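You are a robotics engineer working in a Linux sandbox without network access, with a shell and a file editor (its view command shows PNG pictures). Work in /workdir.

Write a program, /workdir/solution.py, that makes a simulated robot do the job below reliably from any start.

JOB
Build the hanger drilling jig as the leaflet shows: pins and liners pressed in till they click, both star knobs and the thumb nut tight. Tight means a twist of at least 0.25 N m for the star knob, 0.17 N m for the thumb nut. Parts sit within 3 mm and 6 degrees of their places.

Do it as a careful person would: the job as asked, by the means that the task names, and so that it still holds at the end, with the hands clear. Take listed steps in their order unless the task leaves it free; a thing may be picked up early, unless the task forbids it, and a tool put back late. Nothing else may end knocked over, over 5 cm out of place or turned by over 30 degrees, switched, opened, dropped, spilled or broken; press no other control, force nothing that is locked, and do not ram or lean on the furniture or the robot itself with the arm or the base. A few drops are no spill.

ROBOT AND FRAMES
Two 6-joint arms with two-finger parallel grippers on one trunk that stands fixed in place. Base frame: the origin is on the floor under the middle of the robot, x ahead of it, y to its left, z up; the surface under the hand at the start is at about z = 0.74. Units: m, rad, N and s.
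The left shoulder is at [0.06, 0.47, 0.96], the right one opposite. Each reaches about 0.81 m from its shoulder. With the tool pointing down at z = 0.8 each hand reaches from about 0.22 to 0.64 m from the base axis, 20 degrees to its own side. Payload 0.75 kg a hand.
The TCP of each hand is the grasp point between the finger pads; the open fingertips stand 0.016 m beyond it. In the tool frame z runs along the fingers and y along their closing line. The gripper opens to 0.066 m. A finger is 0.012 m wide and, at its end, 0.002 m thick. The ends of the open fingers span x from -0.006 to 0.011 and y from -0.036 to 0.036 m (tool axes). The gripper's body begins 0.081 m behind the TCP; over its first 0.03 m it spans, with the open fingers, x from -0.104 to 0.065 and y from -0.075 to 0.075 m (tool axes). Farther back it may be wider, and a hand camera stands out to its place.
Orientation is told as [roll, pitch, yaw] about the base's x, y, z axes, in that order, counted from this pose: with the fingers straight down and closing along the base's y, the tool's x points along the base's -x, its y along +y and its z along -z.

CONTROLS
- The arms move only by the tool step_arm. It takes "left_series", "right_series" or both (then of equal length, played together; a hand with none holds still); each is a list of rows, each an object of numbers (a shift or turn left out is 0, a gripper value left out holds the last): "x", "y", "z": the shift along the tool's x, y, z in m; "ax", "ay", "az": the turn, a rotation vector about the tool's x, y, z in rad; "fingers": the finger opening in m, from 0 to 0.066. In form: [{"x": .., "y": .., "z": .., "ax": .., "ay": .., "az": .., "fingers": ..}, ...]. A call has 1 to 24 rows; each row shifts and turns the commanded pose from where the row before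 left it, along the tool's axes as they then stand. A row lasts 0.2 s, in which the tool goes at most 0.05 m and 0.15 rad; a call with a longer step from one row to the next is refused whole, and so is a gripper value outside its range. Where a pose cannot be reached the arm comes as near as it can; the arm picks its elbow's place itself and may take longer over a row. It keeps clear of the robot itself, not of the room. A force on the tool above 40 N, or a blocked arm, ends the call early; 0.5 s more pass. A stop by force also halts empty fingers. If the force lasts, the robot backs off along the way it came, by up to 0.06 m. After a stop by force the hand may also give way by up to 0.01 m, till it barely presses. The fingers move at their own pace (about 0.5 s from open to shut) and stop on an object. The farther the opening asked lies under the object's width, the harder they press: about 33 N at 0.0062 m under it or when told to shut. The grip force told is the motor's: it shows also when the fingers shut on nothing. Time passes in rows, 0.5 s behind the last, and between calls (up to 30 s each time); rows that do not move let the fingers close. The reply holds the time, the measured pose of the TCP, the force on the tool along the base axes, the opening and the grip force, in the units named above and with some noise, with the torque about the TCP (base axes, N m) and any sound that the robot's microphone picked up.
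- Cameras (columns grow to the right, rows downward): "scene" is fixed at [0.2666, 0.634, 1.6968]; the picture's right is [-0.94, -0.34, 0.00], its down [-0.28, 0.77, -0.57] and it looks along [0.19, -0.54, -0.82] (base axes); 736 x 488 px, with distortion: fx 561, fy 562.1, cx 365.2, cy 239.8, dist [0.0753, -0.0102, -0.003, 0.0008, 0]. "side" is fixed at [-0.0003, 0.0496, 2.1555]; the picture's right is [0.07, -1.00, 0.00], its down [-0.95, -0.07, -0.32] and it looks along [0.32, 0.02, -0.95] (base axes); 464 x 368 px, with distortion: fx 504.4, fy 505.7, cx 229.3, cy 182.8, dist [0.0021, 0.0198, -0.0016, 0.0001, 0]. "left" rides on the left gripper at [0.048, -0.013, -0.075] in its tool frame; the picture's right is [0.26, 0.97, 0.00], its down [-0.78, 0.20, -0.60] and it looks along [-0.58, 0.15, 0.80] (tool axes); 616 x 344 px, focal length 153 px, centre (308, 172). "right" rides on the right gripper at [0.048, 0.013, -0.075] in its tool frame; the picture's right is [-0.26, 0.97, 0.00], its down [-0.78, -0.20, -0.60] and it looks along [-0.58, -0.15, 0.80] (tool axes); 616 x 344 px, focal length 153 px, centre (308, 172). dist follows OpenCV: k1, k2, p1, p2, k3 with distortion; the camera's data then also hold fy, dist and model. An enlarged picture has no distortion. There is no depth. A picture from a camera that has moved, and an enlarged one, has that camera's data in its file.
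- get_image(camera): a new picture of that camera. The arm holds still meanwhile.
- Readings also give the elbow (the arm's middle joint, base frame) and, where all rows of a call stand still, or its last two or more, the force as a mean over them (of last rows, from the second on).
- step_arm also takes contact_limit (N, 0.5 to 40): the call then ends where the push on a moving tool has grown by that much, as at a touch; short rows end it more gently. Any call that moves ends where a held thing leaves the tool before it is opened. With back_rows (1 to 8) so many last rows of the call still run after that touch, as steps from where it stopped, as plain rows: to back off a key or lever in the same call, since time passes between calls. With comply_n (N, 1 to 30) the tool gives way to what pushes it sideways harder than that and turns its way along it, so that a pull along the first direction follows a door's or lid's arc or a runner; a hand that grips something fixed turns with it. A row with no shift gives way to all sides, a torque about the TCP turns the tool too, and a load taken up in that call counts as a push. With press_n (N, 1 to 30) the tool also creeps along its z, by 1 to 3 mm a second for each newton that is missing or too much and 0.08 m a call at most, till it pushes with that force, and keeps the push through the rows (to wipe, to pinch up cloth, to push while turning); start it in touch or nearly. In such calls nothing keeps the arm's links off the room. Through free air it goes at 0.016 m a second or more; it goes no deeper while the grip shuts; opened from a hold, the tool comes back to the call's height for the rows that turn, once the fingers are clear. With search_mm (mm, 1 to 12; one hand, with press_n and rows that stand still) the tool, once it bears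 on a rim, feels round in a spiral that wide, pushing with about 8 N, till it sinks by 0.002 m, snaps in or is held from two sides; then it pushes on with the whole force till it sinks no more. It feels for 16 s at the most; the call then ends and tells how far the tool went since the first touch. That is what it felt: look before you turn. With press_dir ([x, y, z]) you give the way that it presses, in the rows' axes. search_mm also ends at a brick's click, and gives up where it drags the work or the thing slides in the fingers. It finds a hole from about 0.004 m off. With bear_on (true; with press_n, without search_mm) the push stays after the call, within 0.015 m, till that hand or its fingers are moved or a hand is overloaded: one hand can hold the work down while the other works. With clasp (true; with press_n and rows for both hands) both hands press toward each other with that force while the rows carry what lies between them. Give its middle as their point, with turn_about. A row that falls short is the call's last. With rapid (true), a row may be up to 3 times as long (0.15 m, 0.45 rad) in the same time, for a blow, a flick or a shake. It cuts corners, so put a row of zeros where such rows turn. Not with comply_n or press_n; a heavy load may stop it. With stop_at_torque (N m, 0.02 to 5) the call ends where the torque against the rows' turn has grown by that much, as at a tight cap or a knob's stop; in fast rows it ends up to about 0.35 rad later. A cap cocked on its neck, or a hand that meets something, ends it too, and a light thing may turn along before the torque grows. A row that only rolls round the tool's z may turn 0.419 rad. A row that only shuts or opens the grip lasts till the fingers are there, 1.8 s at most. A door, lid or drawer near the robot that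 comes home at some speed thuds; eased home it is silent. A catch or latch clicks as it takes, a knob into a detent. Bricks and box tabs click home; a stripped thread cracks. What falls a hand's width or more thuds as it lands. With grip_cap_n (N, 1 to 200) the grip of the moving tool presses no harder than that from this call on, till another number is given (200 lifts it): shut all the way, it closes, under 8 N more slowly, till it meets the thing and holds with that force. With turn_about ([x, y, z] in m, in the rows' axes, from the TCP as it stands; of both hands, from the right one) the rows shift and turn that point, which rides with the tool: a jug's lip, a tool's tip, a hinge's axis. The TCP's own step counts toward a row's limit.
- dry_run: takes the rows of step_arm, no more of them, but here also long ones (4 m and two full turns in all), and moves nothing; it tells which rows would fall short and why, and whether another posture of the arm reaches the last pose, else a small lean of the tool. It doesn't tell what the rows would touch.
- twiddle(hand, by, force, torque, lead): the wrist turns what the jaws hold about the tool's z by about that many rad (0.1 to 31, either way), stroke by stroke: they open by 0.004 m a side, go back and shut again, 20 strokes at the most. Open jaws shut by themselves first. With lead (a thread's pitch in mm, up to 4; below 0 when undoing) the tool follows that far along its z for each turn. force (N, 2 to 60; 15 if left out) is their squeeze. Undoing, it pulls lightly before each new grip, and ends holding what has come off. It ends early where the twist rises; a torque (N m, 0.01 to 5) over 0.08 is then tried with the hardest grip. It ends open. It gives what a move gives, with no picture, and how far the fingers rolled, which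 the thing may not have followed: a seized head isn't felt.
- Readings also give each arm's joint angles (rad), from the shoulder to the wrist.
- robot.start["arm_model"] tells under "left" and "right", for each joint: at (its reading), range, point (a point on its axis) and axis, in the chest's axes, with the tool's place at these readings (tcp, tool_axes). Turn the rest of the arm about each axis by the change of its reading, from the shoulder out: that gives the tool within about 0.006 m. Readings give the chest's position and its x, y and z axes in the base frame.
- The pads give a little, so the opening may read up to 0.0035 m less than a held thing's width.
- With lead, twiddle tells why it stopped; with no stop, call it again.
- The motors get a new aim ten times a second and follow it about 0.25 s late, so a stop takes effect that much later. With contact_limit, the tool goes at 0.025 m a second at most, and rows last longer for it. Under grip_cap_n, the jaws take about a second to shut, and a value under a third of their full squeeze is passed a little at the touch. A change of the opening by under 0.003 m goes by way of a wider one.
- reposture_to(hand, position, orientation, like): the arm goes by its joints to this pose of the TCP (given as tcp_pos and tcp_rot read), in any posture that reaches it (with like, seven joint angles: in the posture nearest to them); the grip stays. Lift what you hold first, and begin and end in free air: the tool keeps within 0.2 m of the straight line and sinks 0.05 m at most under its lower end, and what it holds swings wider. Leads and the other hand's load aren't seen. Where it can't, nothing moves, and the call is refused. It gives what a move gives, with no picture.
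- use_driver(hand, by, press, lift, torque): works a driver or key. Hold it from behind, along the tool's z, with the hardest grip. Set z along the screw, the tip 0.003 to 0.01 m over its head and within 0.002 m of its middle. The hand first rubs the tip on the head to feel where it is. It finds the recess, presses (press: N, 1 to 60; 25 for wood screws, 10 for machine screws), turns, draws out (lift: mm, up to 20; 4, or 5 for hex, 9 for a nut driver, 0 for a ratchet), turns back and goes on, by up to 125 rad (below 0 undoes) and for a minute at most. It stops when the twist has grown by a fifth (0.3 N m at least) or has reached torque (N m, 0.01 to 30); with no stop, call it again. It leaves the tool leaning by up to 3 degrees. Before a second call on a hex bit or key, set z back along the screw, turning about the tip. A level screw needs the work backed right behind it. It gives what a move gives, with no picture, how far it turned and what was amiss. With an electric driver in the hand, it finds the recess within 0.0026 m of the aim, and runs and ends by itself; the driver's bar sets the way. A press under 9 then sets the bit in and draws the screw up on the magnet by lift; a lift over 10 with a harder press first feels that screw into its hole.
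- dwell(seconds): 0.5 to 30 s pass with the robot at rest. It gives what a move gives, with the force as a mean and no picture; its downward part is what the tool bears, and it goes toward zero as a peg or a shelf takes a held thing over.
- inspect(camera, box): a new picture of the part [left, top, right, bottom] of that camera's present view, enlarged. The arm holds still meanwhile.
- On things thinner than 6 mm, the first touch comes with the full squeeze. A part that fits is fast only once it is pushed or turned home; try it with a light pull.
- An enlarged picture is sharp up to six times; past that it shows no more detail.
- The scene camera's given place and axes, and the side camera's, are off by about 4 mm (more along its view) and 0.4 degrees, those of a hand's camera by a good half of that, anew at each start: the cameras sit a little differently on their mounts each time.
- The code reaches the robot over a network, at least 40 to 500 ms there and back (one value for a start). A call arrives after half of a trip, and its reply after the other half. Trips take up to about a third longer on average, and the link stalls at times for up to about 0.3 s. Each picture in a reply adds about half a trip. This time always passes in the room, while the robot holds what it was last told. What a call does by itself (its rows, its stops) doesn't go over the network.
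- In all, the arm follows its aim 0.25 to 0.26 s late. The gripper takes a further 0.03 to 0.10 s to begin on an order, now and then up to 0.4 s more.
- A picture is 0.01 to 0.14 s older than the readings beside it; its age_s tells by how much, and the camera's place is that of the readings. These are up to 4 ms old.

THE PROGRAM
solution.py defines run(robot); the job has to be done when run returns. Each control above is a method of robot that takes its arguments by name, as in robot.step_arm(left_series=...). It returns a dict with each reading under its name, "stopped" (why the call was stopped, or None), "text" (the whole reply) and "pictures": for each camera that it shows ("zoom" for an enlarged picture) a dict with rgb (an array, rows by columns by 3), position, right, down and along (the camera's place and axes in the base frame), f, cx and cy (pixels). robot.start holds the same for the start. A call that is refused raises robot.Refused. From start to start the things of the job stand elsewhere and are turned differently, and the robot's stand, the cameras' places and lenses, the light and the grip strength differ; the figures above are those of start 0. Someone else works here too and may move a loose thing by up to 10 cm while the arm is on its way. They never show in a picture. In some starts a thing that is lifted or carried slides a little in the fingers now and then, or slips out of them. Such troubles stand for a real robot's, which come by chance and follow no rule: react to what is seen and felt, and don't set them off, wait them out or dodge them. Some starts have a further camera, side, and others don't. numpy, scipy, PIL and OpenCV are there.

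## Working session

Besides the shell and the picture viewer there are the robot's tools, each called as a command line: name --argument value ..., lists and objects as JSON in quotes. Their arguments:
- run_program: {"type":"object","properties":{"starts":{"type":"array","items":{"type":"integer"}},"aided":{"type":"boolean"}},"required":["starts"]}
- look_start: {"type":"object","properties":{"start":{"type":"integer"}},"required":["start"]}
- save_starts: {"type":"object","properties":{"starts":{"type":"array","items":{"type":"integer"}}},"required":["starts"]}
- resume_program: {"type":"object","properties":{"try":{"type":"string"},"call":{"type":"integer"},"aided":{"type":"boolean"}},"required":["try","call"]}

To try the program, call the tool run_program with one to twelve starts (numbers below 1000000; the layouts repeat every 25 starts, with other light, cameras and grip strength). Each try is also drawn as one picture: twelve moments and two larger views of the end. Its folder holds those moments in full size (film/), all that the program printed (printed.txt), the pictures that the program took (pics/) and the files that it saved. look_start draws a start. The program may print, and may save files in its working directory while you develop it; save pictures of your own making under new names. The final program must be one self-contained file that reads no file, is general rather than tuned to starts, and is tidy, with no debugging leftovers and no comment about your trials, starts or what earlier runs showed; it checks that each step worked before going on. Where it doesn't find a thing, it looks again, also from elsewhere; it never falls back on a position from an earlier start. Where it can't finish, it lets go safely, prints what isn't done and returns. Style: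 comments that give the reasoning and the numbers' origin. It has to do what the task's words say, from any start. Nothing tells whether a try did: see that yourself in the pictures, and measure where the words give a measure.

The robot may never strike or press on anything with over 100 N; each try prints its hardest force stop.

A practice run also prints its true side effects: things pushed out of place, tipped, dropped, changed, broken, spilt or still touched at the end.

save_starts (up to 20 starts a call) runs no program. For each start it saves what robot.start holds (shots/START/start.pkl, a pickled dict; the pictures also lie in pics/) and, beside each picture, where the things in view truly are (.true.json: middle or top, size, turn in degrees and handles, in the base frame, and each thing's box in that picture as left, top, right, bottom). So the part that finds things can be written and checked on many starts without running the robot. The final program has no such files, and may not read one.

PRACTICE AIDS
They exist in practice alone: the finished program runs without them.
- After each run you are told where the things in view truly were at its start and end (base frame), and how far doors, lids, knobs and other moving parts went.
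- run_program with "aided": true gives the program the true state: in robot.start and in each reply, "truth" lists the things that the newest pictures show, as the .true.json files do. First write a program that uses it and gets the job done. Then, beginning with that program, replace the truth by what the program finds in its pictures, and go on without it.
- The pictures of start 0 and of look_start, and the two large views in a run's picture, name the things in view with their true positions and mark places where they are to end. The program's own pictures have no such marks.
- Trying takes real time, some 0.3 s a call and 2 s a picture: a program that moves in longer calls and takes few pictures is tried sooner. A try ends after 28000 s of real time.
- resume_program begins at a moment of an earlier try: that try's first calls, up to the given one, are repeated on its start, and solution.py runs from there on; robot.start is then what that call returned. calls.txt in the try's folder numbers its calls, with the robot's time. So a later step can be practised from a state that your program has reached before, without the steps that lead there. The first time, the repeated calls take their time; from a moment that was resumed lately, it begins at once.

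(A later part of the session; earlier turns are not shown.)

```bash
cd /workdir; cat src/d_vision.py src/j_find.py
```

```text
# ---------------------------------------------------------------- fitting outlines to pictures

class View:
    """A picture without distortion, its camera's pose and the things that block its sight."""

    def __init__(self, picture):
        self.rgb, self.f = picture['rgb'], picture['f']
        self.centre = np.array([picture['cx'], picture['cy']]) - 0.5
        self.size = np.array(self.rgb.shape[1::-1])
        u, _, v = np.linalg.svd(np.transpose([picture[k] for k in ('right', 'down', 'along')]))
        self.T = pose(picture['position'], u @ v)
        self.blockers = []  # (shape, pose in the camera's frame)
        # In logarithms, an edge has the same strength in any light.
        self.log = cv2.GaussianBlur(np.log(self.rgb.astype(np.float32) + 25), (0, 0), 0.8)
        self.maps, self.unexplained = {}, np.ones(self.rgb.shape[:2], np.uint8)
        self.colours, self.q = None, None  # q: the joint angles at which a hand's camera took it

    def pixel(self, points):
        c = (points - self.T[:3, 3]) @ self.T[:3, :3]
        return self.f * c[..., :2] / np.maximum(c[..., 2:], 1e-3) + self.centre

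    def sees(self, points, others=()):
        uv = self.pixel(points)
        seen = ((uv > 2) & (uv < self.size - 3)).all(-1)
        front = Group([(shape, self.T @ T) for shape, T in self.blockers] + list(others))
        seen[seen] = ~front.hides(points[seen], self.T[:3, 3])
        return seen

    def outline(self, shape, T, others=()):
        """The shape's visible edge points, with their pixels and the normals there."""
        points, along = shape.edges(apply(inv(T), self.T[:3, 3]))
        points, along = apply(T, points), along @ T[:3, :3].T
        seen = self.sees(points, [(shape, T), *others])
        points, along = points[seen], along[seen]
        uv = self.pixel(points)
        t = self.pixel(points + 1e-4 * along / norm(along, axis=1, keepdims=True)) - uv
        return points, uv, t[:, ::-1] * [-1, 1] / (norm(t, axis=1, keepdims=True) + 1e-9)

    def slopes(self, points, normals, origin):
        """How far each edge point's pixel moves along its normal as the thing is nudged."""
        c = (points - self.T[:3, 3]) @ self.T[:3, :3]
        d = np.c_[normals, -(normals * c[:, :2]).sum(1) / c[:, 2]] * self.f / c[:, 2:] @ self.T[:3, :3].T
        return np.c_[d, np.cross(points - origin, d)]

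    def edges_across(self, uv, normals, reach):
        """The strength (0 to 1) and offset of the edges met along each normal."""
        steps = np.arange(-reach - 2, reach + 3)
        line = 0
        for aside in (-1.5, 0, 1.5):
            at = (uv + aside * normals[:, ::-1] * [1, -1])[:, None] + steps[:, None] * normals[:, None]
            line = line + cv2.remap(self.log, at.astype(np.float32), None, cv2.INTER_LINEAR,
                                    borderMode=cv2.BORDER_REPLICATE) / 3
        change = (line[:, 2:] - line[:, :-2]) / 2
        grey = change.mean(-1)
        # Changes of colour count double: shadows make none.
        g = np.sqrt(grey ** 2 + 4 * ((change - grey[..., None]) ** 2).sum(-1))
        a, b, c = g[:, :-2], g[:, 1:-1], g[:, 2:]
        peak = (b > a) & (b >= c)
        offset = steps[2:-2] + np.where(peak, (a - c) / (2 * (a - 2 * b + c) - 1e-9), 0)
        return peak * b ** 2 / (b ** 2 + FAINT ** 2), offset

    def explain(self, shapes):
        """Keeps the edges of things that are known from attracting a search for others."""
        drawn = np.ones_like(self.unexplained)
        for shape, T in shapes:
            drawn[tuple(np.rint(self.outline(shape, T)[1]).astype(int).T[::-1])] = 0
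        self.maps, self.unexplained = {}, cv2.erode(drawn, np.ones((5, 5), np.uint8))

    def edge_maps(self, cell):
        """Edge strength in eight directions, pooled over cells of that many pixels."""
        if cell not in self.maps:
            mix = np.float32([[1 / 3, 1 / 3, 1 / 3], [1.41, -1.41, 0], [0.82, 0.82, -1.63]])
            gx, gy = (cv2.Sobel(self.log, -1, *order, scale=1 / 8) @ mix.T for order in ((1, 0), (0, 1)))
            u, v = (gx * gx - gy * gy).sum(-1), 2 * (gx * gy).sum(-1)
            strength, double_angle = np.hypot(u, v), np.arctan2(v, u)
            strength *= self.unexplained / (strength + FAINT ** 2)
            maps = []
            for k in range(8):
                e = cv2.blur(strength * np.maximum(np.cos(double_angle - k * np.pi / 4), 0) ** 2, (2, 2))
                e = cv2.dilate(e, np.ones((cell | 1, cell | 1), np.uint8))[cell // 2::cell, cell // 2::cell]
                maps.append(np.pad(cv2.GaussianBlur(e, (0, 0), 0.6), 1))
            self.maps[cell] = np.array(maps)
        return self.maps[cell]

    def agreement(self, uv, normals, cell):
        """The pooled edge strength at these pixels; nothing outside the picture."""
        maps = self.edge_maps(cell)
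        u, v = np.moveaxis(np.clip(uv / cell + 1, 0, np.array(maps.shape[:0:-1]) - 1).astype(int), -1, 0)
        return maps[np.rint(np.arctan2(normals[:, 1], normals[:, 0]) / np.pi * 8).astype(int) % 8, v, u]


FAINT = 0.025  # an edge of this slope, in log brightness a pixel, counts half: about twice the grain


class Fit:
    """Draws a shape's outline onto the edges in the views, starting at T.

    sigma tells how far it may lie from prior (or T), along the given axes. score is the share of
    the outline that ends on an edge, and weight the inverse covariance of the pose.
    """

    def __init__(self, views, shape, T, sigma, others=(), reaches=(12, 6, 4), prior=None, axes=np.eye(3)):
        prior = T if prior is None else prior
        frame = np.kron(np.eye(2), axes)
        belief = frame @ np.diag(sigma ** -2) @ frame.T
        self.T, self.score, self.weight, self.count = T, 0, belief, 0
        for reach in reaches:
            seen = [(view, *view.outline(shape, self.T, others)) for view in views]
            seen = [(view.slopes(points, normals, self.T[:3, 3]), *view.edges_across(uv, normals, reach))
                    for view, points, uv, normals in seen if len(points) >= 12]
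            if not seen:
                return
            slopes, strength, offset = map(np.vstack, zip(*seen))
            step, strayed = np.zeros(6), gap(self.T, prior)
            # Each point is drawn to all edges near it at first, and in the end only to the nearest.
            for blur in np.geomspace(reach / 2, max(reach / 10, 0.8), 8):
                miss = offset - (slopes @ step)[:, None]
                pull = strength * np.exp(-miss ** 2 / (2 * blur ** 2))
                total = pull.sum(1)
                # Neighbouring points share their errors, so four count as one.
                weighted = slopes.T * (total / (total + 0.3) / blur ** 2 / 4)
                self.weight = weighted @ slopes + belief
                force = weighted @ ((pull * miss).sum(1) / (total + 1e-9)) - belief @ (step + strayed)
                step = step + np.linalg.solve(self.weight, force)
            self.T = nudge(self.T, step)
        miss = offset - (slopes @ step)[:, None]
        self.score, self.count = (strength * np.exp(-miss ** 2 / (2 * 1.2 ** 2))).max(1).mean(), len(miss)

    @property
    def support(self):
        """How many points lie on edges, beyond the third that would by chance."""
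        return (self.score - 0.3) * self.count


def sweep(views, shape, T, shifts, coarse, others=()):
    """How well the outline agrees with the edges for each shift of T, to within coarse metres."""
    total, count = np.zeros(len(shifts)), 0
    for view in views:
        points, _, normals = view.outline(shape, T, others)
        if len(points) >= 12:
            cell = int(np.clip(coarse * view.f / norm(points.mean(0) - view.T[:3, 3]), 2, 8))
            every = len(points) // 150 + 1
            points, normals = points[::every], normals[::every]
            total += view.agreement(view.pixel(points + shifts[:, None]), normals, cell).sum(1)
            count += len(points)
    return total / max(count, 1)


def peaks(scores, shifts, apart, most):
    """The indices of the best scores whose shifts lie apart."""
    scores, found = scores.copy(), []
    while len(found) < most and scores.max(initial=0) > 0:
        found.append(scores.argmax())
        scores[norm(shifts - shifts[found[-1]], axis=1) < apart] = 0
    return found


def level_shifts(reach, step):
    steps = np.arange(-reach, reach + step / 2, step)
    return grid(steps, steps, [0]).reshape(-1, 3)


def locate(views, shape, guesses, sigma, reach, step, others=(), most=3, axes=np.eye(3)):
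    """The best fit among those that start within reach of a guessed pose, along the first two axes."""
    shifts, starts = level_shifts(reach, step) @ axes.T, []
    for T in guesses:
        scores = sweep(views, shape, T, shifts, step, others)
        starts += [(scores[k], shift(*shifts[k]) @ T) for k in peaks(scores, shifts, 2.5 * step, most)]
    starts = [start for _, start in sorted(starts, key=lambda s: -s[0])[:most]] or guesses[:1]
    wide = int(np.clip(2 * step * views[0].f / norm(starts[0][:3, 3] - views[0].T[:3, 3]), 6, 24))
    return max((Fit(views, shape, start, sigma, others, (wide, wide // 2 + 2, 4), axes=axes) for start in starts),
               key=lambda fit: fit.score)


# ---------------------------------------------------------------- finding things on the table

# Colours as the logarithms of red over green and of blue over green, less those of the table.
# Measured so, they are the same in any light and camera to about 0.03.
PALETTE = {'table': (0, 0), 'grey': (0.05, 0.08), 'wood': (0.26, -0.26), 'yellow': (0.3, -0.6),
           'red': (0.7, 0), 'blue': (-0.15, 0.3)}
UNSEEN = len(PALETTE)


def tones(view):
    red, green, blue = cv2.split(np.log(cv2.GaussianBlur(view.rgb.astype(np.float32), (0, 0), 1) + 6))
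    return np.dstack([red - green, blue - green])


def table_tone(views):
    """The commonest colour of the table's plane in one camera's views."""
    points = grid(np.arange(0.3, 0.65, 0.005), np.arange(-0.45, 0.45, 0.005), [TABLE]).reshape(-1, 3)
    samples = np.vstack([tones(v)[tuple(v.pixel(points[v.sees(points)]).astype(int).T[::-1])] for v in views])
    bins = np.arange(-1, 1, 0.005)
    counts = gaussian_filter(np.histogram2d(*samples.T, bins)[0], 3)
    return bins[np.array(np.unravel_index(counts.argmax(), counts.shape))]


def paint(view, tone):
    """Gives each pixel its nearest colour of the palette; UNSEEN on the fingers and towards the horizon."""
    labels = norm(tones(view)[:, :, None] - np.float32(tone + [*PALETTE.values()]), axis=-1).argmin(-1)
    pixels = grid(*(np.linspace(3, size - 4, size // 4) for size in view.size))
    rays = np.dstack([(pixels - view.centre) / view.f, np.ones(pixels.shape[:2])]) @ view.T[:3, :3].T
    rays /= norm(rays, axis=-1, keepdims=True)
    seen = view.sees(view.T[:3, 3] + 0.3 * rays) & (rays[..., 2] < -0.4)
    view.colours = cv2.medianBlur(np.uint8(np.where(cv2.resize(np.uint8(seen.T), view.size), labels, UNSEEN)), 7)
    return view


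class Volume:
    """A grid over the table that tells, for each point, in how many views it shows each colour.

    ground: the cells in which a part may be; all of the table if it is left out.
    """
    CORNER, STEP, SIZE = np.array([0.17, -0.63, TABLE]), 3 * MM, (224, 420, 50)

    def __init__(self, views, ground=None):
        self.floor = self.CORNER + self.STEP * grid(*map(np.arange, self.SIZE[:2]), [0])[:, :, 0]
        self.counts = np.zeros((UNSEEN, *self.SIZE), np.uint8)
        for view in views:
            # Each level of the grid is a plane, which a homography maps into the picture.
            camera = np.array([[view.f, 0, view.centre[0]], [0, view.f, view.centre[1]], [0, 0, 1]]) @ view.T[:3, :3].T
            levels = [camera @ np.c_[[0, 1, 0], [1, 0, 0], (self.CORNER - view.T[:3, 3]) / self.STEP + [0, 0, k]]
                      for k in range(self.SIZE[2])]
            seen = [cv2.warpPerspective(view.colours, H, self.SIZE[1::-1], None, cv2.INTER_NEAREST | cv2.WARP_INVERSE_MAP,
                                        cv2.BORDER_CONSTANT, UNSEEN) for H in levels]
            self.counts += np.stack(seen, -1) == np.arange(UNSEEN, dtype=np.uint8)[:, None, None, None]
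        self.total = np.maximum(self.counts.sum(0, np.uint8), 1)
        self.ground = self.table() if ground is None else ground

    def share(self, colour, roots, points):
        """The mean share of views that show the colour at these points, counted from each root."""
        strides = [self.SIZE[1] * self.SIZE[2], self.SIZE[2], 1]
        index = np.add.outer(*(np.rint(p / self.STEP).astype(int) @ strides for p in (roots - self.CORNER, points)))
        # One view alone tells too little.
        views = np.maximum(self.total.take(index, mode='clip'), np.float32(2.5))
        return (self.counts[[*PALETTE].index(colour)].take(index, mode='clip') / views).mean(1)

    def strange(self, relief, size):
        """Where no view shows the table, nor does the relief explain that, over a patch of that size."""
        hidden = (self.counts[0, :, :, 0] == 0) & (relief.headroom(self.floor[:, :, None], 4) > -MM)
        return cv2.morphologyEx(np.uint8(hidden), cv2.MORPH_OPEN, disc(size / self.STEP)) > 0

    def roots(self, kind, relief, raised):
        """Where a part may stand: on the bare table, or else on, in and against the things of the relief."""
        x, y, _ = np.moveaxis(self.floor, -1, 0)
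        larger = cv2.dilate(np.uint8(self.strange(relief, 2 * kind.radius + 8 * MM)), disc(7))
        points = self.floor[self.ground & (x < 0.775) & (np.abs(y) < 0.56) & (larger == 0)]
        if not raised:
            return points[relief.headroom(points[:, None], 2) > -MM]
        low, high = ((extreme(relief.heights, disc(9))[relief.cells(points)] - TABLE) / self.STEP
                     for extreme in (cv2.erode, cv2.dilate))
        near = relief.headroom(points[:, None], int(kind.radius / MM) + 12) < -MM
        return np.vstack([points[near & (low < k + 0.6) & (high > k - 0.6)] + [0, 0, k * self.STEP] for k in range(36)])

    def table(self):
        """The cells that are the table's: those seen as such, and all that lie behind them."""
        seen = cv2.morphologyEx(np.uint8(2 * self.counts[0, :, :, 0] > self.total[:, :, 0]), cv2.MORPH_OPEN, disc(7))
        _, patches, sizes, _ = cv2.connectedComponentsWithStats(seen)
        hull = cv2.convexHull(cv2.findNonZero(np.uint8(patches == 1 + sizes[1:, cv2.CC_STAT_AREA].argmax())))
        return np.maximum.accumulate(cv2.fillConvexPoly(0 * seen, hull, 1), 0) > 0

    def clutter(self, relief):
        """The relief of the things that do not belong to the job.

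        Such a thing ends below the first level through which the table is seen. No view looks over
        the leaflets, but they lean back at 60 degrees from their feet.
        """
        # Tall things hide some of the table round them from all views.
        strange = self.strange(relief, 20 * MM) & self.ground & (relief.headroom(self.floor[:, :, None], 36) > -30 * MM)
        rows = np.arange(self.SIZE[0])[:, None]
        behind = rows - np.maximum.accumulate(np.where(strange, 0, rows), 0)
        free = self.counts[0] > 0
        heights = np.minimum(np.where(free.any(-1), free.argmax(-1) * self.STEP, 0.3), 20 * MM + 1.75 * behind * self.STEP)
        tops = (self.floor + heights[..., None] * [0, 0, 1])[strange]
        clutter = Relief()
        clutter.add(np.vstack([tops + offset for offset in level_shifts(MM, 2 * MM)]))
        return clutter


def best_views(views, point, most):
    """Those that see the point largest and most from above."""
    def worth(view):
        uv, ray = view.pixel(point), view.T[:3, 3] - point
        seen = (uv > 8).all() and (uv < view.size - 8).all() and view.colours[int(uv[1]), int(uv[0])] != UNSEEN
        return seen * view.f * ray[2] / (ray @ ray)
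    return [view for view in sorted(views, key=worth)[-most:] if worth(view)]


def postures(kind, rests):
    """The poses at the origin that a part can have in these rests, 15 degrees or 10 mm apart."""
    found = []
    for rest in rests:
        period = 360 if abs(rest[2, 2]) < 0.99 else 360 / (kind.ways or 360)
        found += [turn(Z, yaw * DEG) @ rest for yaw in np.arange(0, period, min(15, 0.6 / kind.radius))]
    return found


# The search goes from the easy and the common to the rare: the kinds, their rests, and whether on
# top of other things. What has been found is a floor and a screen for what comes later.
LARGE = [PLATE, STRIP, RISER]
STAGES = [(LARGE, 'upright', False), ([kind for kind in KINDS if kind not in LARGE], 'upright', False),
          (KINDS, 'lying', False), (KINDS, 'upright', True), (KINDS, 'lying', True), (KINDS, 'leaning', True)]


def candidates(views, volume, kind, rest, raised, relief, around):
    """Fits of the kind wherever its colour shows; on the bare table, only where it also stands out."""
    roots, starts = volume.roots(kind, relief, raised), []
    for T in postures(kind, {'upright': kind.rests[:1], 'lying': kind.rests[1:], 'leaning': kind.leans}[rest]):
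        # Only the top shows a steel part's colour: its sides mirror the table.
        core = apply(T, kind.core)
        core = core[np.argsort(core[:, 2], kind='stable')[-len(core) // 4:]]
        at = roots[volume.share(kind.colour, roots, core[::len(core) // 4]) > 0.3]
        inside = volume.share(kind.colour, at, core)
        at, inside = at[inside > 0.45], inside[inside > 0.45]
        if not raised:
            ring = core + 18 * MM * core * [1, 1, 0] / (norm(core[:, :2], axis=1, keepdims=True) + 1e-9)
            at = at[inside - volume.share(kind.colour, at, ring) > 0.25]
        while len(at):
            # The outline changes little within a few centimetres.
            near = norm(at - at[0] - [15 * MM, 0, 0], axis=1) < 40 * MM
            middle, shifts, at = at[near].mean(0), at[near] - at[near].mean(0), at[~near]
            scores = sweep(best_views(views, middle + core.mean(0), 4), kind.shape, shift(*middle) @ T, shifts, volume.STEP)
            starts += [(scores[k], shift(*middle + shifts[k]) @ T) for k in peaks(scores, shifts, 15 * MM, 2)]
    sigma = spread(3, 3, 3, 6, 6, 8) if rest == 'leaning' else spread(3, 3, 2, 2, 2, 8) if raised else spread(3, 3, 0.3, 0.5, 0.5, 8)
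    found, tried = [], []
    for _, T in sorted(starts, key=lambda start: -start[0]):
        middle = apply(T, kind.middle)
        if len(tried) < (90 if raised else 12) and sum(norm(middle - other) < 15 * MM for other in tried) < 3:
            tried.append(middle)
            fit = Fit(best_views(views, middle, 6), kind.shape, T, sigma, around(middle), (8, 4))
            found.append((fit.score, Part(kind, fit.T)))
    return found


def close_fit(views, kind, guesses, sigma, others):
    """The best fit of the kind to close-ups, with its score. At such a scale the views disagree by some
    pixels, so each is scored on its own."""
    T = locate(views, kind.shape, guesses, sigma, 8 * MM, 2 * MM, others).T
    fits = [Fit([view], kind.shape, T, spread(1, 1, 0.5, 0.5, 0.5, 2), others, (8, 4)) for view in views]
    return np.average([fit.score for fit in fits], weights=[fit.count + 1e-9 for fit in fits]), Part(kind, T)


def overlap(part, other):
    """Whether two things cannot both be there."""
    return any((b.kind.shape.depth(apply(inv(b.T) @ a.T, a.kind.core)) > 0).mean() > 0.12 for a, b in ((part, other), (other, part)))
```

```bash
cd /workdir; cat src/f_room.py src/g_setup.py src/h_plan.py
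```

```text
# ---------------------------------------------------------------- keeping clear of things

def loft(sections, step):
    """Points on a body whose cross sections are the rectangles (x0, x1, y0, y1, z), in mm."""
    points = []
    for a, b in zip(sections, sections[1:]):
        for x0, x1, y0, y1, z in np.linspace(a, b, int(abs(a[4] - b[4]) / step) + 2):
            face = grid(np.linspace(x0, x1, int((x1 - x0) / step) + 2), np.linspace(y0, y1, int((y1 - y0) / step) + 2), [z])
            rim = np.ones(face.shape[:3], bool)
            rim[1:-1, 1:-1] = z == sections[0][4]
            points.append(face[rim])
    return np.unique(np.vstack(points), axis=0) * MM


# The hand in the tool's frame, from the task's figures and from pictures: one fingertip, the rest
# of that finger, then the rail, the camera, the bracket opposite it and the wrist.
TIP = loft([(0, 10.5, 0, 2, 15.5), (-6, 13, 1.5, 8, 0), (-12, 18, 3, 14, -16)], 6)
FINGER = loft([(-14, 20, 3, 16, -22), (-27, 29, 6, 28, -52), (-27, 29, 6, 28, -70)], 14)
BODY = np.vstack([loft([(-25, 31, -76, 76, -78), (-25, 31, -76, 76, -110)], 17),
                  loft([(38, 65, -26, 26, -73), (38, 68, -26, 26, -90), (40, 60, -26, 26, -115)], 17),
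                  loft([(-104, -98, -25, 25, -96), (-117, -50, -25, 25, -123)], 19),
                  loft([(-35, 35, -45, 45, -125), (-35, 35, -45, 45, -235)], 40)])
CORNERS = BODY[ConvexHull(BODY).vertices]


def pair(points, opening):
    return np.vstack([(points + [0, opening / 2, 0]) * [1, side, 1] for side in BOTH])


def disc(diameter):
    return cv2.getStructuringElement(cv2.MORPH_ELLIPSE, (int(diameter) | 1,) * 2)


class Relief:
    """How high things stand over the table, in cells of 2 mm."""
    CORNER, CELL, SIZE = np.array([0.1, -0.75]), 2 * MM, (425, 750)

    def __init__(self, heights=None):
        self.heights = np.full(self.SIZE, TABLE, np.float32) if heights is None else heights.copy()
        self.widened = {}

    @classmethod
    def cells(cls, points):
        index = ((points[..., :2] - cls.CORNER) / cls.CELL).astype(int)
        return index[..., 0].clip(0, cls.SIZE[0] - 1), index[..., 1].clip(0, cls.SIZE[1] - 1)

    def add(self, points):
        np.maximum.at(self.heights, self.cells(points), points[:, 2])
        self.widened = {}

    def headroom(self, points, berth):
        """The least height of the points over anything within berth (mm) of them."""
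        if berth not in self.widened:
            self.widened[berth] = cv2.dilate(self.heights, disc(berth))
        return (points[..., 2] - self.widened[berth][self.cells(points)]).min(-1)


def bulk(arm, opening=None):
    """Points on the hand and on what it holds, in the tool's frame."""
    points = [pair(np.vstack([TIP, FINGER]), opening or arm.opening)[::2], BODY]
    if arm.part:
        points.append(apply(arm.held, arm.part.kind.skin[::len(arm.part.kind.skin) // 300 + 1]))
    return np.vstack(points)


def clear_over(T, points, relief, least):
    """T, raised by least or more, till the points are over all things near them."""
    return shift(z=np.clip(8 * MM - relief.headroom(apply(T, points), 16), least, 95 * MM)) @ T


def travel(arm, q, relief):
    """Goes to q by the joints, with a stop or two at which the shoulder is raised if things are in the way.

    The way is kept low, so that a part that slips out does not fall far.
    """
    start, share = arm.q, np.linspace(0, 1, 41)
    T = arm.hand_at(start + share[:, None] * (q - start))
    room, height = relief.headroom(apply(T, bulk(arm)), 16), T[:, 2, 3]
    wanted = np.minimum(room[0] + 0.2 * share, room[-1] + 0.2 * (1 - share)).clip(None, 25 * MM) - 5 * MM
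    # reposture_to takes another way, or none, if the tool would sink 0.05 m under its lower end.
    lift = np.maximum(wanted - room, height[[0, -1]].min() - 0.035 - height).clip(0, 0.15)
    lift = lift / norm(T[:, :2, 3] - shoulder(arm.side)[:2, 3], axis=1)
    stops, raised = (), 0
    if lift.any():
        ways = [(s,) for s in share[4:-1:4]] + [(a, b) for a in (0.02, 0.1, 0.25) for b in (0.75, 0.9, 0.98)]
        needs = [(lift[1:-1] / np.interp(share[1:-1], [0, *w, 1], [0] + [1] * len(w) + [0])).max() for w in ways]
        raised, stops = min(zip(needs, ways), key=lambda way: way[0] + 0.04 * len(way[1]))
    note('travel', arm=arm.name, start=start, q=q, stops=stops, raised=raised, room=room)  #DBG
    for stop in [start + s * (q - start) - [0, raised, 0, 0, 0, 0] for s in stops] + [q]:
        arm.swing(stop, high=True)


# ---------------------------------------------------------------- finding the base and calibrating on it

class Stuck(Exception):
    """The job cannot go on."""


def within_reach(arm, T, span=0.575):
    """T, drawn in towards the shoulder if the wrist would be farther off than span."""
    wrist = T[:3, 3] - HAND * T[:3, 2] - shoulder(arm.side)[:3, 3]
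    inward = max(0, 1 - np.sqrt(max(span ** 2 - wrist[2] ** 2, 0)) / norm(wrist[:2]))
    return shift(*-inward * wrist[:2]) @ T


def bearing(arm, point):
    x, y, _ = point - shoulder(arm.side)[:3, 3]
    return np.arctan2(y, x)


def parked(arm):
    """Out to the side and back, off the table and out of the cameras' way."""
    return backward(arm.side, shift(0.22, 0.55 * arm.side, 1.04) @ leaning(0.45 * arm.side, 0))


def find_base(robot):
    """Looks for the base square to the robot first, then turned any way, then with the other fixed camera."""
    fits = []
    for camera, most in (('scene', 5), ('scene', 90), ('side', 90)):
        if camera in robot.start['pictures'] and not any(fit.score > 0.45 for fit in fits):
            size = np.array(robot.start['pictures'][camera]['rgb'].shape[1::-1])
            whole = enlarge(robot, camera, size, np.array([0 * size, size]))
            guesses = [shift(0.5, 0, TABLE) @ turn(Z, yaw * DEG) for yaw in range(-most, most + 1, 5)]
            fits.append(locate([whole], BASE.shape, guesses, spread(20, 20, 2, 0.3, 0.3, 3), 0.35, 5 * MM))
            note('base', view=pack(whole), T=fits[-1].T)  #DBG
            say('base', mmdeg(gap(fits[-1].T, np.eye(4))), fits[-1].score)  #DBG
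    fit = max(fits, key=lambda fit: fit.score)
    if fit.score < 0.35:
        raise Stuck('the base was not found')
    return shift(*fit.T[:2, 3], TABLE) @ turn(Z, gap(fit.T, np.eye(4))[5])


# Each sight of the base: the yaw off the arm's bearing and the lean (degrees), and the distance (m).
# They differ widely so that every joint's error shows; the first ones keep well clear of everything.
SIGHTS = [(0, 25, 0.24), (0, 40, 0.34), (45, 35, 0.22), (70, 10, 0.17), (0, 0, 0.17), (-70, 10, 0.17),
          (-45, 35, 0.2), (0, 36, 0.17)]


def facing(arm, point, yaw, lean, distance, past=0):
    """The tool's pose that points at the point, or a little past it, from that distance if the arm gets there."""
    return within_reach(arm, pose(point) @ leaning(bearing(arm, point) + yaw * DEG, lean * DEG) @ shift(-past, 0, -distance))


def calibrate(arm, base, relief):
    middle = apply(base, np.array([0, 0, 0.02]))
    guesses = [nudge(base, spread(0, 0, z, 0, 0, yaw)) for z in range(-40, 41, 20) for yaw in range(-8, 9, 4)]
    views = []
    for sight in SIGHTS:
        travel(arm, arm.joints(facing(arm, middle, *sight)), relief)
        view = arm.look(middle, 0.14)
        rough = len(arm.sightings) < 3
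        fit = locate([view], BASE.shape, guesses if rough else [base], spread(30, 30, 30, 6, 6, 6),
                     0.08 if rough else 0.02, 5 * MM, most=6 if rough else 3)
        if fit.score > 0.5:
            arm.calibrate(view, base, Fit([view], BASE.shape, fit.T, spread(30, 30, 30, 6, 6, 6), reaches=(4,)))
        views.append(view)
    if len(arm.sightings) < 5:
        raise Stuck(f'the {arm.name} hand camera does not see the base')
    for view in views:
        view.T = arm.hand_at(view.q) @ arm.mount
    say('misfit', '%.2f' % arm.misfit.std(), len(arm.sightings))  #DBG
    return views


# Where the left hand's camera stands to survey the table, and the point on it that it looks at.
# Each point of the table is seen from two sides at least.
STATIONS = [((0.47, 0.22, 1.08), (0.66, 0.22)), ((0.42, 0.20, 1.08), (0.49, 0.20)), ((0.31, 0.22, 1.08), (0.33, 0.22)),
            ((0.24, 0.42, 1.05), (0.39, 0.36)), ((0.30, 0.45, 1.05), (0.61, 0.36))]
BAND = 145  # the fingers leave this many rows free at the top of a hand camera's picture


def look_wide(arm):
    """Two pictures side by side of the free band."""
    arm.rest()
    return [arm.view(np.array([[left, 0], [left + 250, BAND]])) for left in (70, 296)]


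def survey_from(arm, eye, target, relief):
    """Looks from the eye with the target in the middle of the free band."""
    x, y, z = np.r_[target, TABLE] - eye
    tilt = np.arctan2(np.hypot(x, y), -z) + np.arctan2(arm.wide.centre[1] - BAND / 2, arm.wide.f)
    camera = pose(eye) @ leaning(np.arctan2(y, x), tilt) @ turn(Z, np.pi / 2)
    travel(arm, arm.joints(within_reach(arm, camera @ inv(arm.mount))), relief)
    return look_wide(arm)


def survey(arm, relief, aside=(0, 0, 0)):
    mirror = np.array([1, arm.side, 1])
    return [view for eye, target in STATIONS
            for view in survey_from(arm, np.add(eye, aside) * mirror, target * mirror[:2], relief)]


def look_round(arm, point, radius, relief):
    """Pictures from several sides of what lies within radius of the point, or else of all that is round it.

    The hand stays well above anything that may stand unseen.
    """
    views, leans = [], np.arange(-20, 50, 10)
    yaws, distance, past = ((-60, 0, 60), 0.17, 20 * MM) if radius else ((-75, -25, 25, 75), 0.24, 45 * MM)
    for yaw in yaws:
        tools = np.array([facing(arm, point, yaw, lean, distance, past) for lean in leans])
        cost = posture_cost(arm, tools) + ((leans - 20) / 15) ** 2
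        cost[relief.headroom(apply(tools, bulk(arm)), 20) < 25 * MM] = np.inf
        if np.isfinite(cost.min()):
            travel(arm, arm.joints(tools[cost.argmin()]), relief)
            views += [arm.look(point, radius)] if radius else look_wide(arm)
    return views


# ---------------------------------------------------------------- choosing grasps

SLACK = 10 * MM  # how much wider than a part the jaws open round it
HOVER = 45 * MM
CARRY = 12  # the cost of one more carry, which takes time and may go wrong
# For the fingertips, the fingers and the body of the hand: the least height over things, and what
# it costs to pass them closer than so many millimetres. The dearest is a last resort: it may graze.
BERTHS = [(TIP, 0.7 * MM, {0: np.inf, 2: 25, 4: 1.5, 6: 1.5, 10: 0.7}),
          (FINGER, 3 * MM, {0: np.inf, 4: 25, 8: 5, 14: 2}),
          (BODY, 4 * MM, {2: np.inf, 6: 25, 12: 5, 20: 2})]
STROKE = 72 * DEG  # a fifth of a turn brings the star knob's next lobe to the pad


@functools.cache
def grasps(kind):
    """The tool's poses in the part's frame, with the width held and what each costs."""
    found = []
    for rank, (height, width, frames) in enumerate(kind.grips):
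        hand = np.vstack([pair(np.vstack([TIP, FINGER]), (width + 5) * MM), BODY])
        for frame in frames:
            G = shift(z=height * MM) @ frame @ turn(Y, np.arange(-180, 180, 5) * DEG) @ DOWN @ shift(*-PAD)
            found += [(T, width * MM, rank) for T in G[kind.shape.depth(apply(G, hand)).max(1) < -0.5 * MM]]
    return tuple(map(np.array, zip(*found)))


def beyond(value, soft, hard):
    """A cost that begins at soft, grows to 4 at hard and is endless past it."""
    share = np.maximum((value - soft) / (hard - soft), 0)
    return np.where(share > 1, np.inf, 4 * share ** 2)


def posture_cost(arm, tools):
    """Keeps off the ends of the reach and of the joints, the robot's own body and the wrist's dead point."""
    q = arm.joints(tools)
    bend = q[..., 2] + min(arm.errors[2], 0) - STRAIGHT
    # Found with dry_run: the robot keeps its hand 0.085 m off a box that ends at x = 0.1 and z = 0.78.
    body = norm((apply(forward(arm.side, q), CORNERS)[..., [X, Z]] - [0.1, 0.78]).clip(0), axis=-1).min(-1)
    return (beyond(-body, -0.11, -0.092) + beyond(bend, 0.65, 0.25) + beyond(q[..., 2], 2.3, 2.62) + beyond(np.abs(q[..., 4]), 0.45, 0.15)
            + beyond(q[..., 4], 0, -0.6) + 2 * (q[..., 4] < 0) + beyond(q[..., 4], 1.8, 2.1) + beyond(q[..., 1], 0.97, 1.2)
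            + beyond(np.abs(q[..., 3]), 1.3, 2.4) + beyond(np.abs(q[..., 5]), 1.7, 2.85))


def hand_cost(arm, tools, widths, relief, rise, turning=0):
    """What it costs to have the open hand at each pose, to come down by rise and to turn about the part."""
    lean = np.arccos(-tools[:, 2, 2].clip(-1, 1))
    cost = (lean / (30 * DEG)) ** 2 + (tools[:, 2, 1] / 0.12) ** 2
    cost += np.maximum(posture_cost(arm, tools), posture_cost(arm, shift(z=rise) @ tools) - 1)
    for first, angle in itertools.product(range(0, len(cost), 600), (0, turning / 2, turning) if turning else (0,)):
        ok = first + np.flatnonzero(np.isfinite(cost[first:first + 600]))  # in batches, to save memory
        T = tools[ok]
        if angle:
            pads = apply(T, PAD[None])[:, 0]
            T = turn(Z, -angle) @ T
            T[:, :3, 3] += pads - apply(T, PAD[None])[:, 0]
            cost[ok] += posture_cost(arm, T) / 2
        T = T.astype(np.float32)
        sideways = (T[:, None, :3, 1] * (widths[ok, None, None] + SLACK) / 2).astype(np.float32)
        for points, margin, prices in BERTHS:
            if points is BODY:
                at = apply(T, np.float32(points))
            else:
                at = np.hstack([apply(T, np.float32(points * [1, s, 1])) + s * sideways for s in BOTH])
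            for berth, price in prices.items():
                cost[ok[relief.headroom(at, berth) < margin]] += price
    return cost


def grasp_costs(arms, kind, T, relief, rise=HOVER, turning=0, fine=True):
    """For each arm and grasp of a part at T: the least cost, and the tool's pose that has it."""
    G, widths, ranks = grasps(kind)
    costs, tools = np.full((len(arms), len(G)), np.inf), np.zeros((len(arms), len(G), 4, 4))
    ways = T @ (kind.fine_twins if fine else kind.twins)[:, None] @ G
    # The jaws must be roughly level, and the fingers must point down by 15 degrees or more.
    usable = (np.abs(ways[..., 2, 1]) < (0.14 if kind.ways == 0 and not fine else 0.45)) & (ways[..., 2, 2] < -0.25)
    usable &= (ranks < 2) & (widths == widths[0]) | (not turning)  # screwing needs a full grip on the head
    ways, g = ways[usable], np.nonzero(usable)[1]
    for a, arm in enumerate(arms):
        cost = hand_cost(arm, ways, widths[g], relief, rise, turning) + ranks[g] * 0.7
        order = np.argsort(-cost)
        costs[a, g[order]], tools[a, g[order]] = cost[order], ways[order]
    return costs, tools


def placing_costs(arms, kind, goal, depth, relief):
    """Putting in is the finer work, so its costs count double."""
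    return 2 * grasp_costs(arms, kind, goal, relief, depth + 8 * MM, STROKE * (kind in SCREWED))[0]


def free_poses(kind, rests, relief, spots):
    """Poses in which the part could be laid down at these spots; other than upright, only at the first few."""
    poses = [shift(*spot) @ T for spot in spots for T in postures(kind, rests[:1])]
    poses = np.array(poses + [shift(*spot) @ T for spot in spots[:5] for T in postures(kind, rests[1:])[::2]])
    outline = apply(poses, kind.shape.points[::len(kind.shape.points) // 150 + 1])
    outline[..., 2] = TABLE
    return poses[relief.headroom(outline, 12) > -MM]


class Move:
    """One carry: this arm takes the part at the tool's pose, and brings it to the target."""

    def __init__(self, cost, arm, tool, width, target, last):
        self.cost, self.arm, self.tool, self.width, self.target, self.last = cost, arm, tool, width, target, last


def plan(arms, part, goal, relief, spots, handicap):
    """The first move of the cheapest way to bring the part to the goal (a pose and a depth), or None.

    If no single grasp serves both ends, the part is laid down on the way, up to three times: to
    hand it to the other arm, to turn it round or to stand it up. With no goal it is just laid aside.
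    """
    kind = part.kind
    first, tools = grasp_costs(arms, kind, part.T, relief)
    first, last = first + handicap, placing_costs(arms, kind, *goal, relief) if goal else np.zeros(1)
    total, targets = (first + (last if goal else np.inf))[None], (goal[0] if goal else part.T)[None]
    if total.min() > first.min() + last.min() + CARRY:
        upright = (part.T @ kind.twins)[:, 2, 2].max() > 0.9
        stops = free_poses(kind, kind.rests[:1] if upright else kind.rests + kind.tips, relief, spots)
        stops = stops[norm(stops[:, :2, 3] - part.T[:2, 3], axis=1) > 0.04 * (not goal)]
        between = np.reshape([grasp_costs(arms, kind, T, relief, fine=False)[0] for T in stops], (-1, *first.shape)) + CARRY / 2
        rest = np.full(len(stops), np.inf) if goal else CARRY * (stops[:, 2, 2] < 0.9)
        for _ in range(3 if goal else 0):
            onward = np.minimum(last, (between + rest[:, None, None]).min(0, initial=np.inf))
            rest = (between + onward).min((1, 2), initial=np.inf)
            rest[kind.topples(stops)] = rest[stops[:, 2, 2] > 0.99].min(initial=np.inf) + CARRY
        total, targets = np.vstack([total, first + between + rest[:, None, None]]), np.vstack([targets, stops])
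    k, a, g = np.unravel_index(total.argmin(), total.shape)
    if np.isfinite(total[k, a, g]):
        return Move(total[k, a, g], arms[a], tools[a, g], grasps(kind)[1][g], targets[k], k == 0)
```

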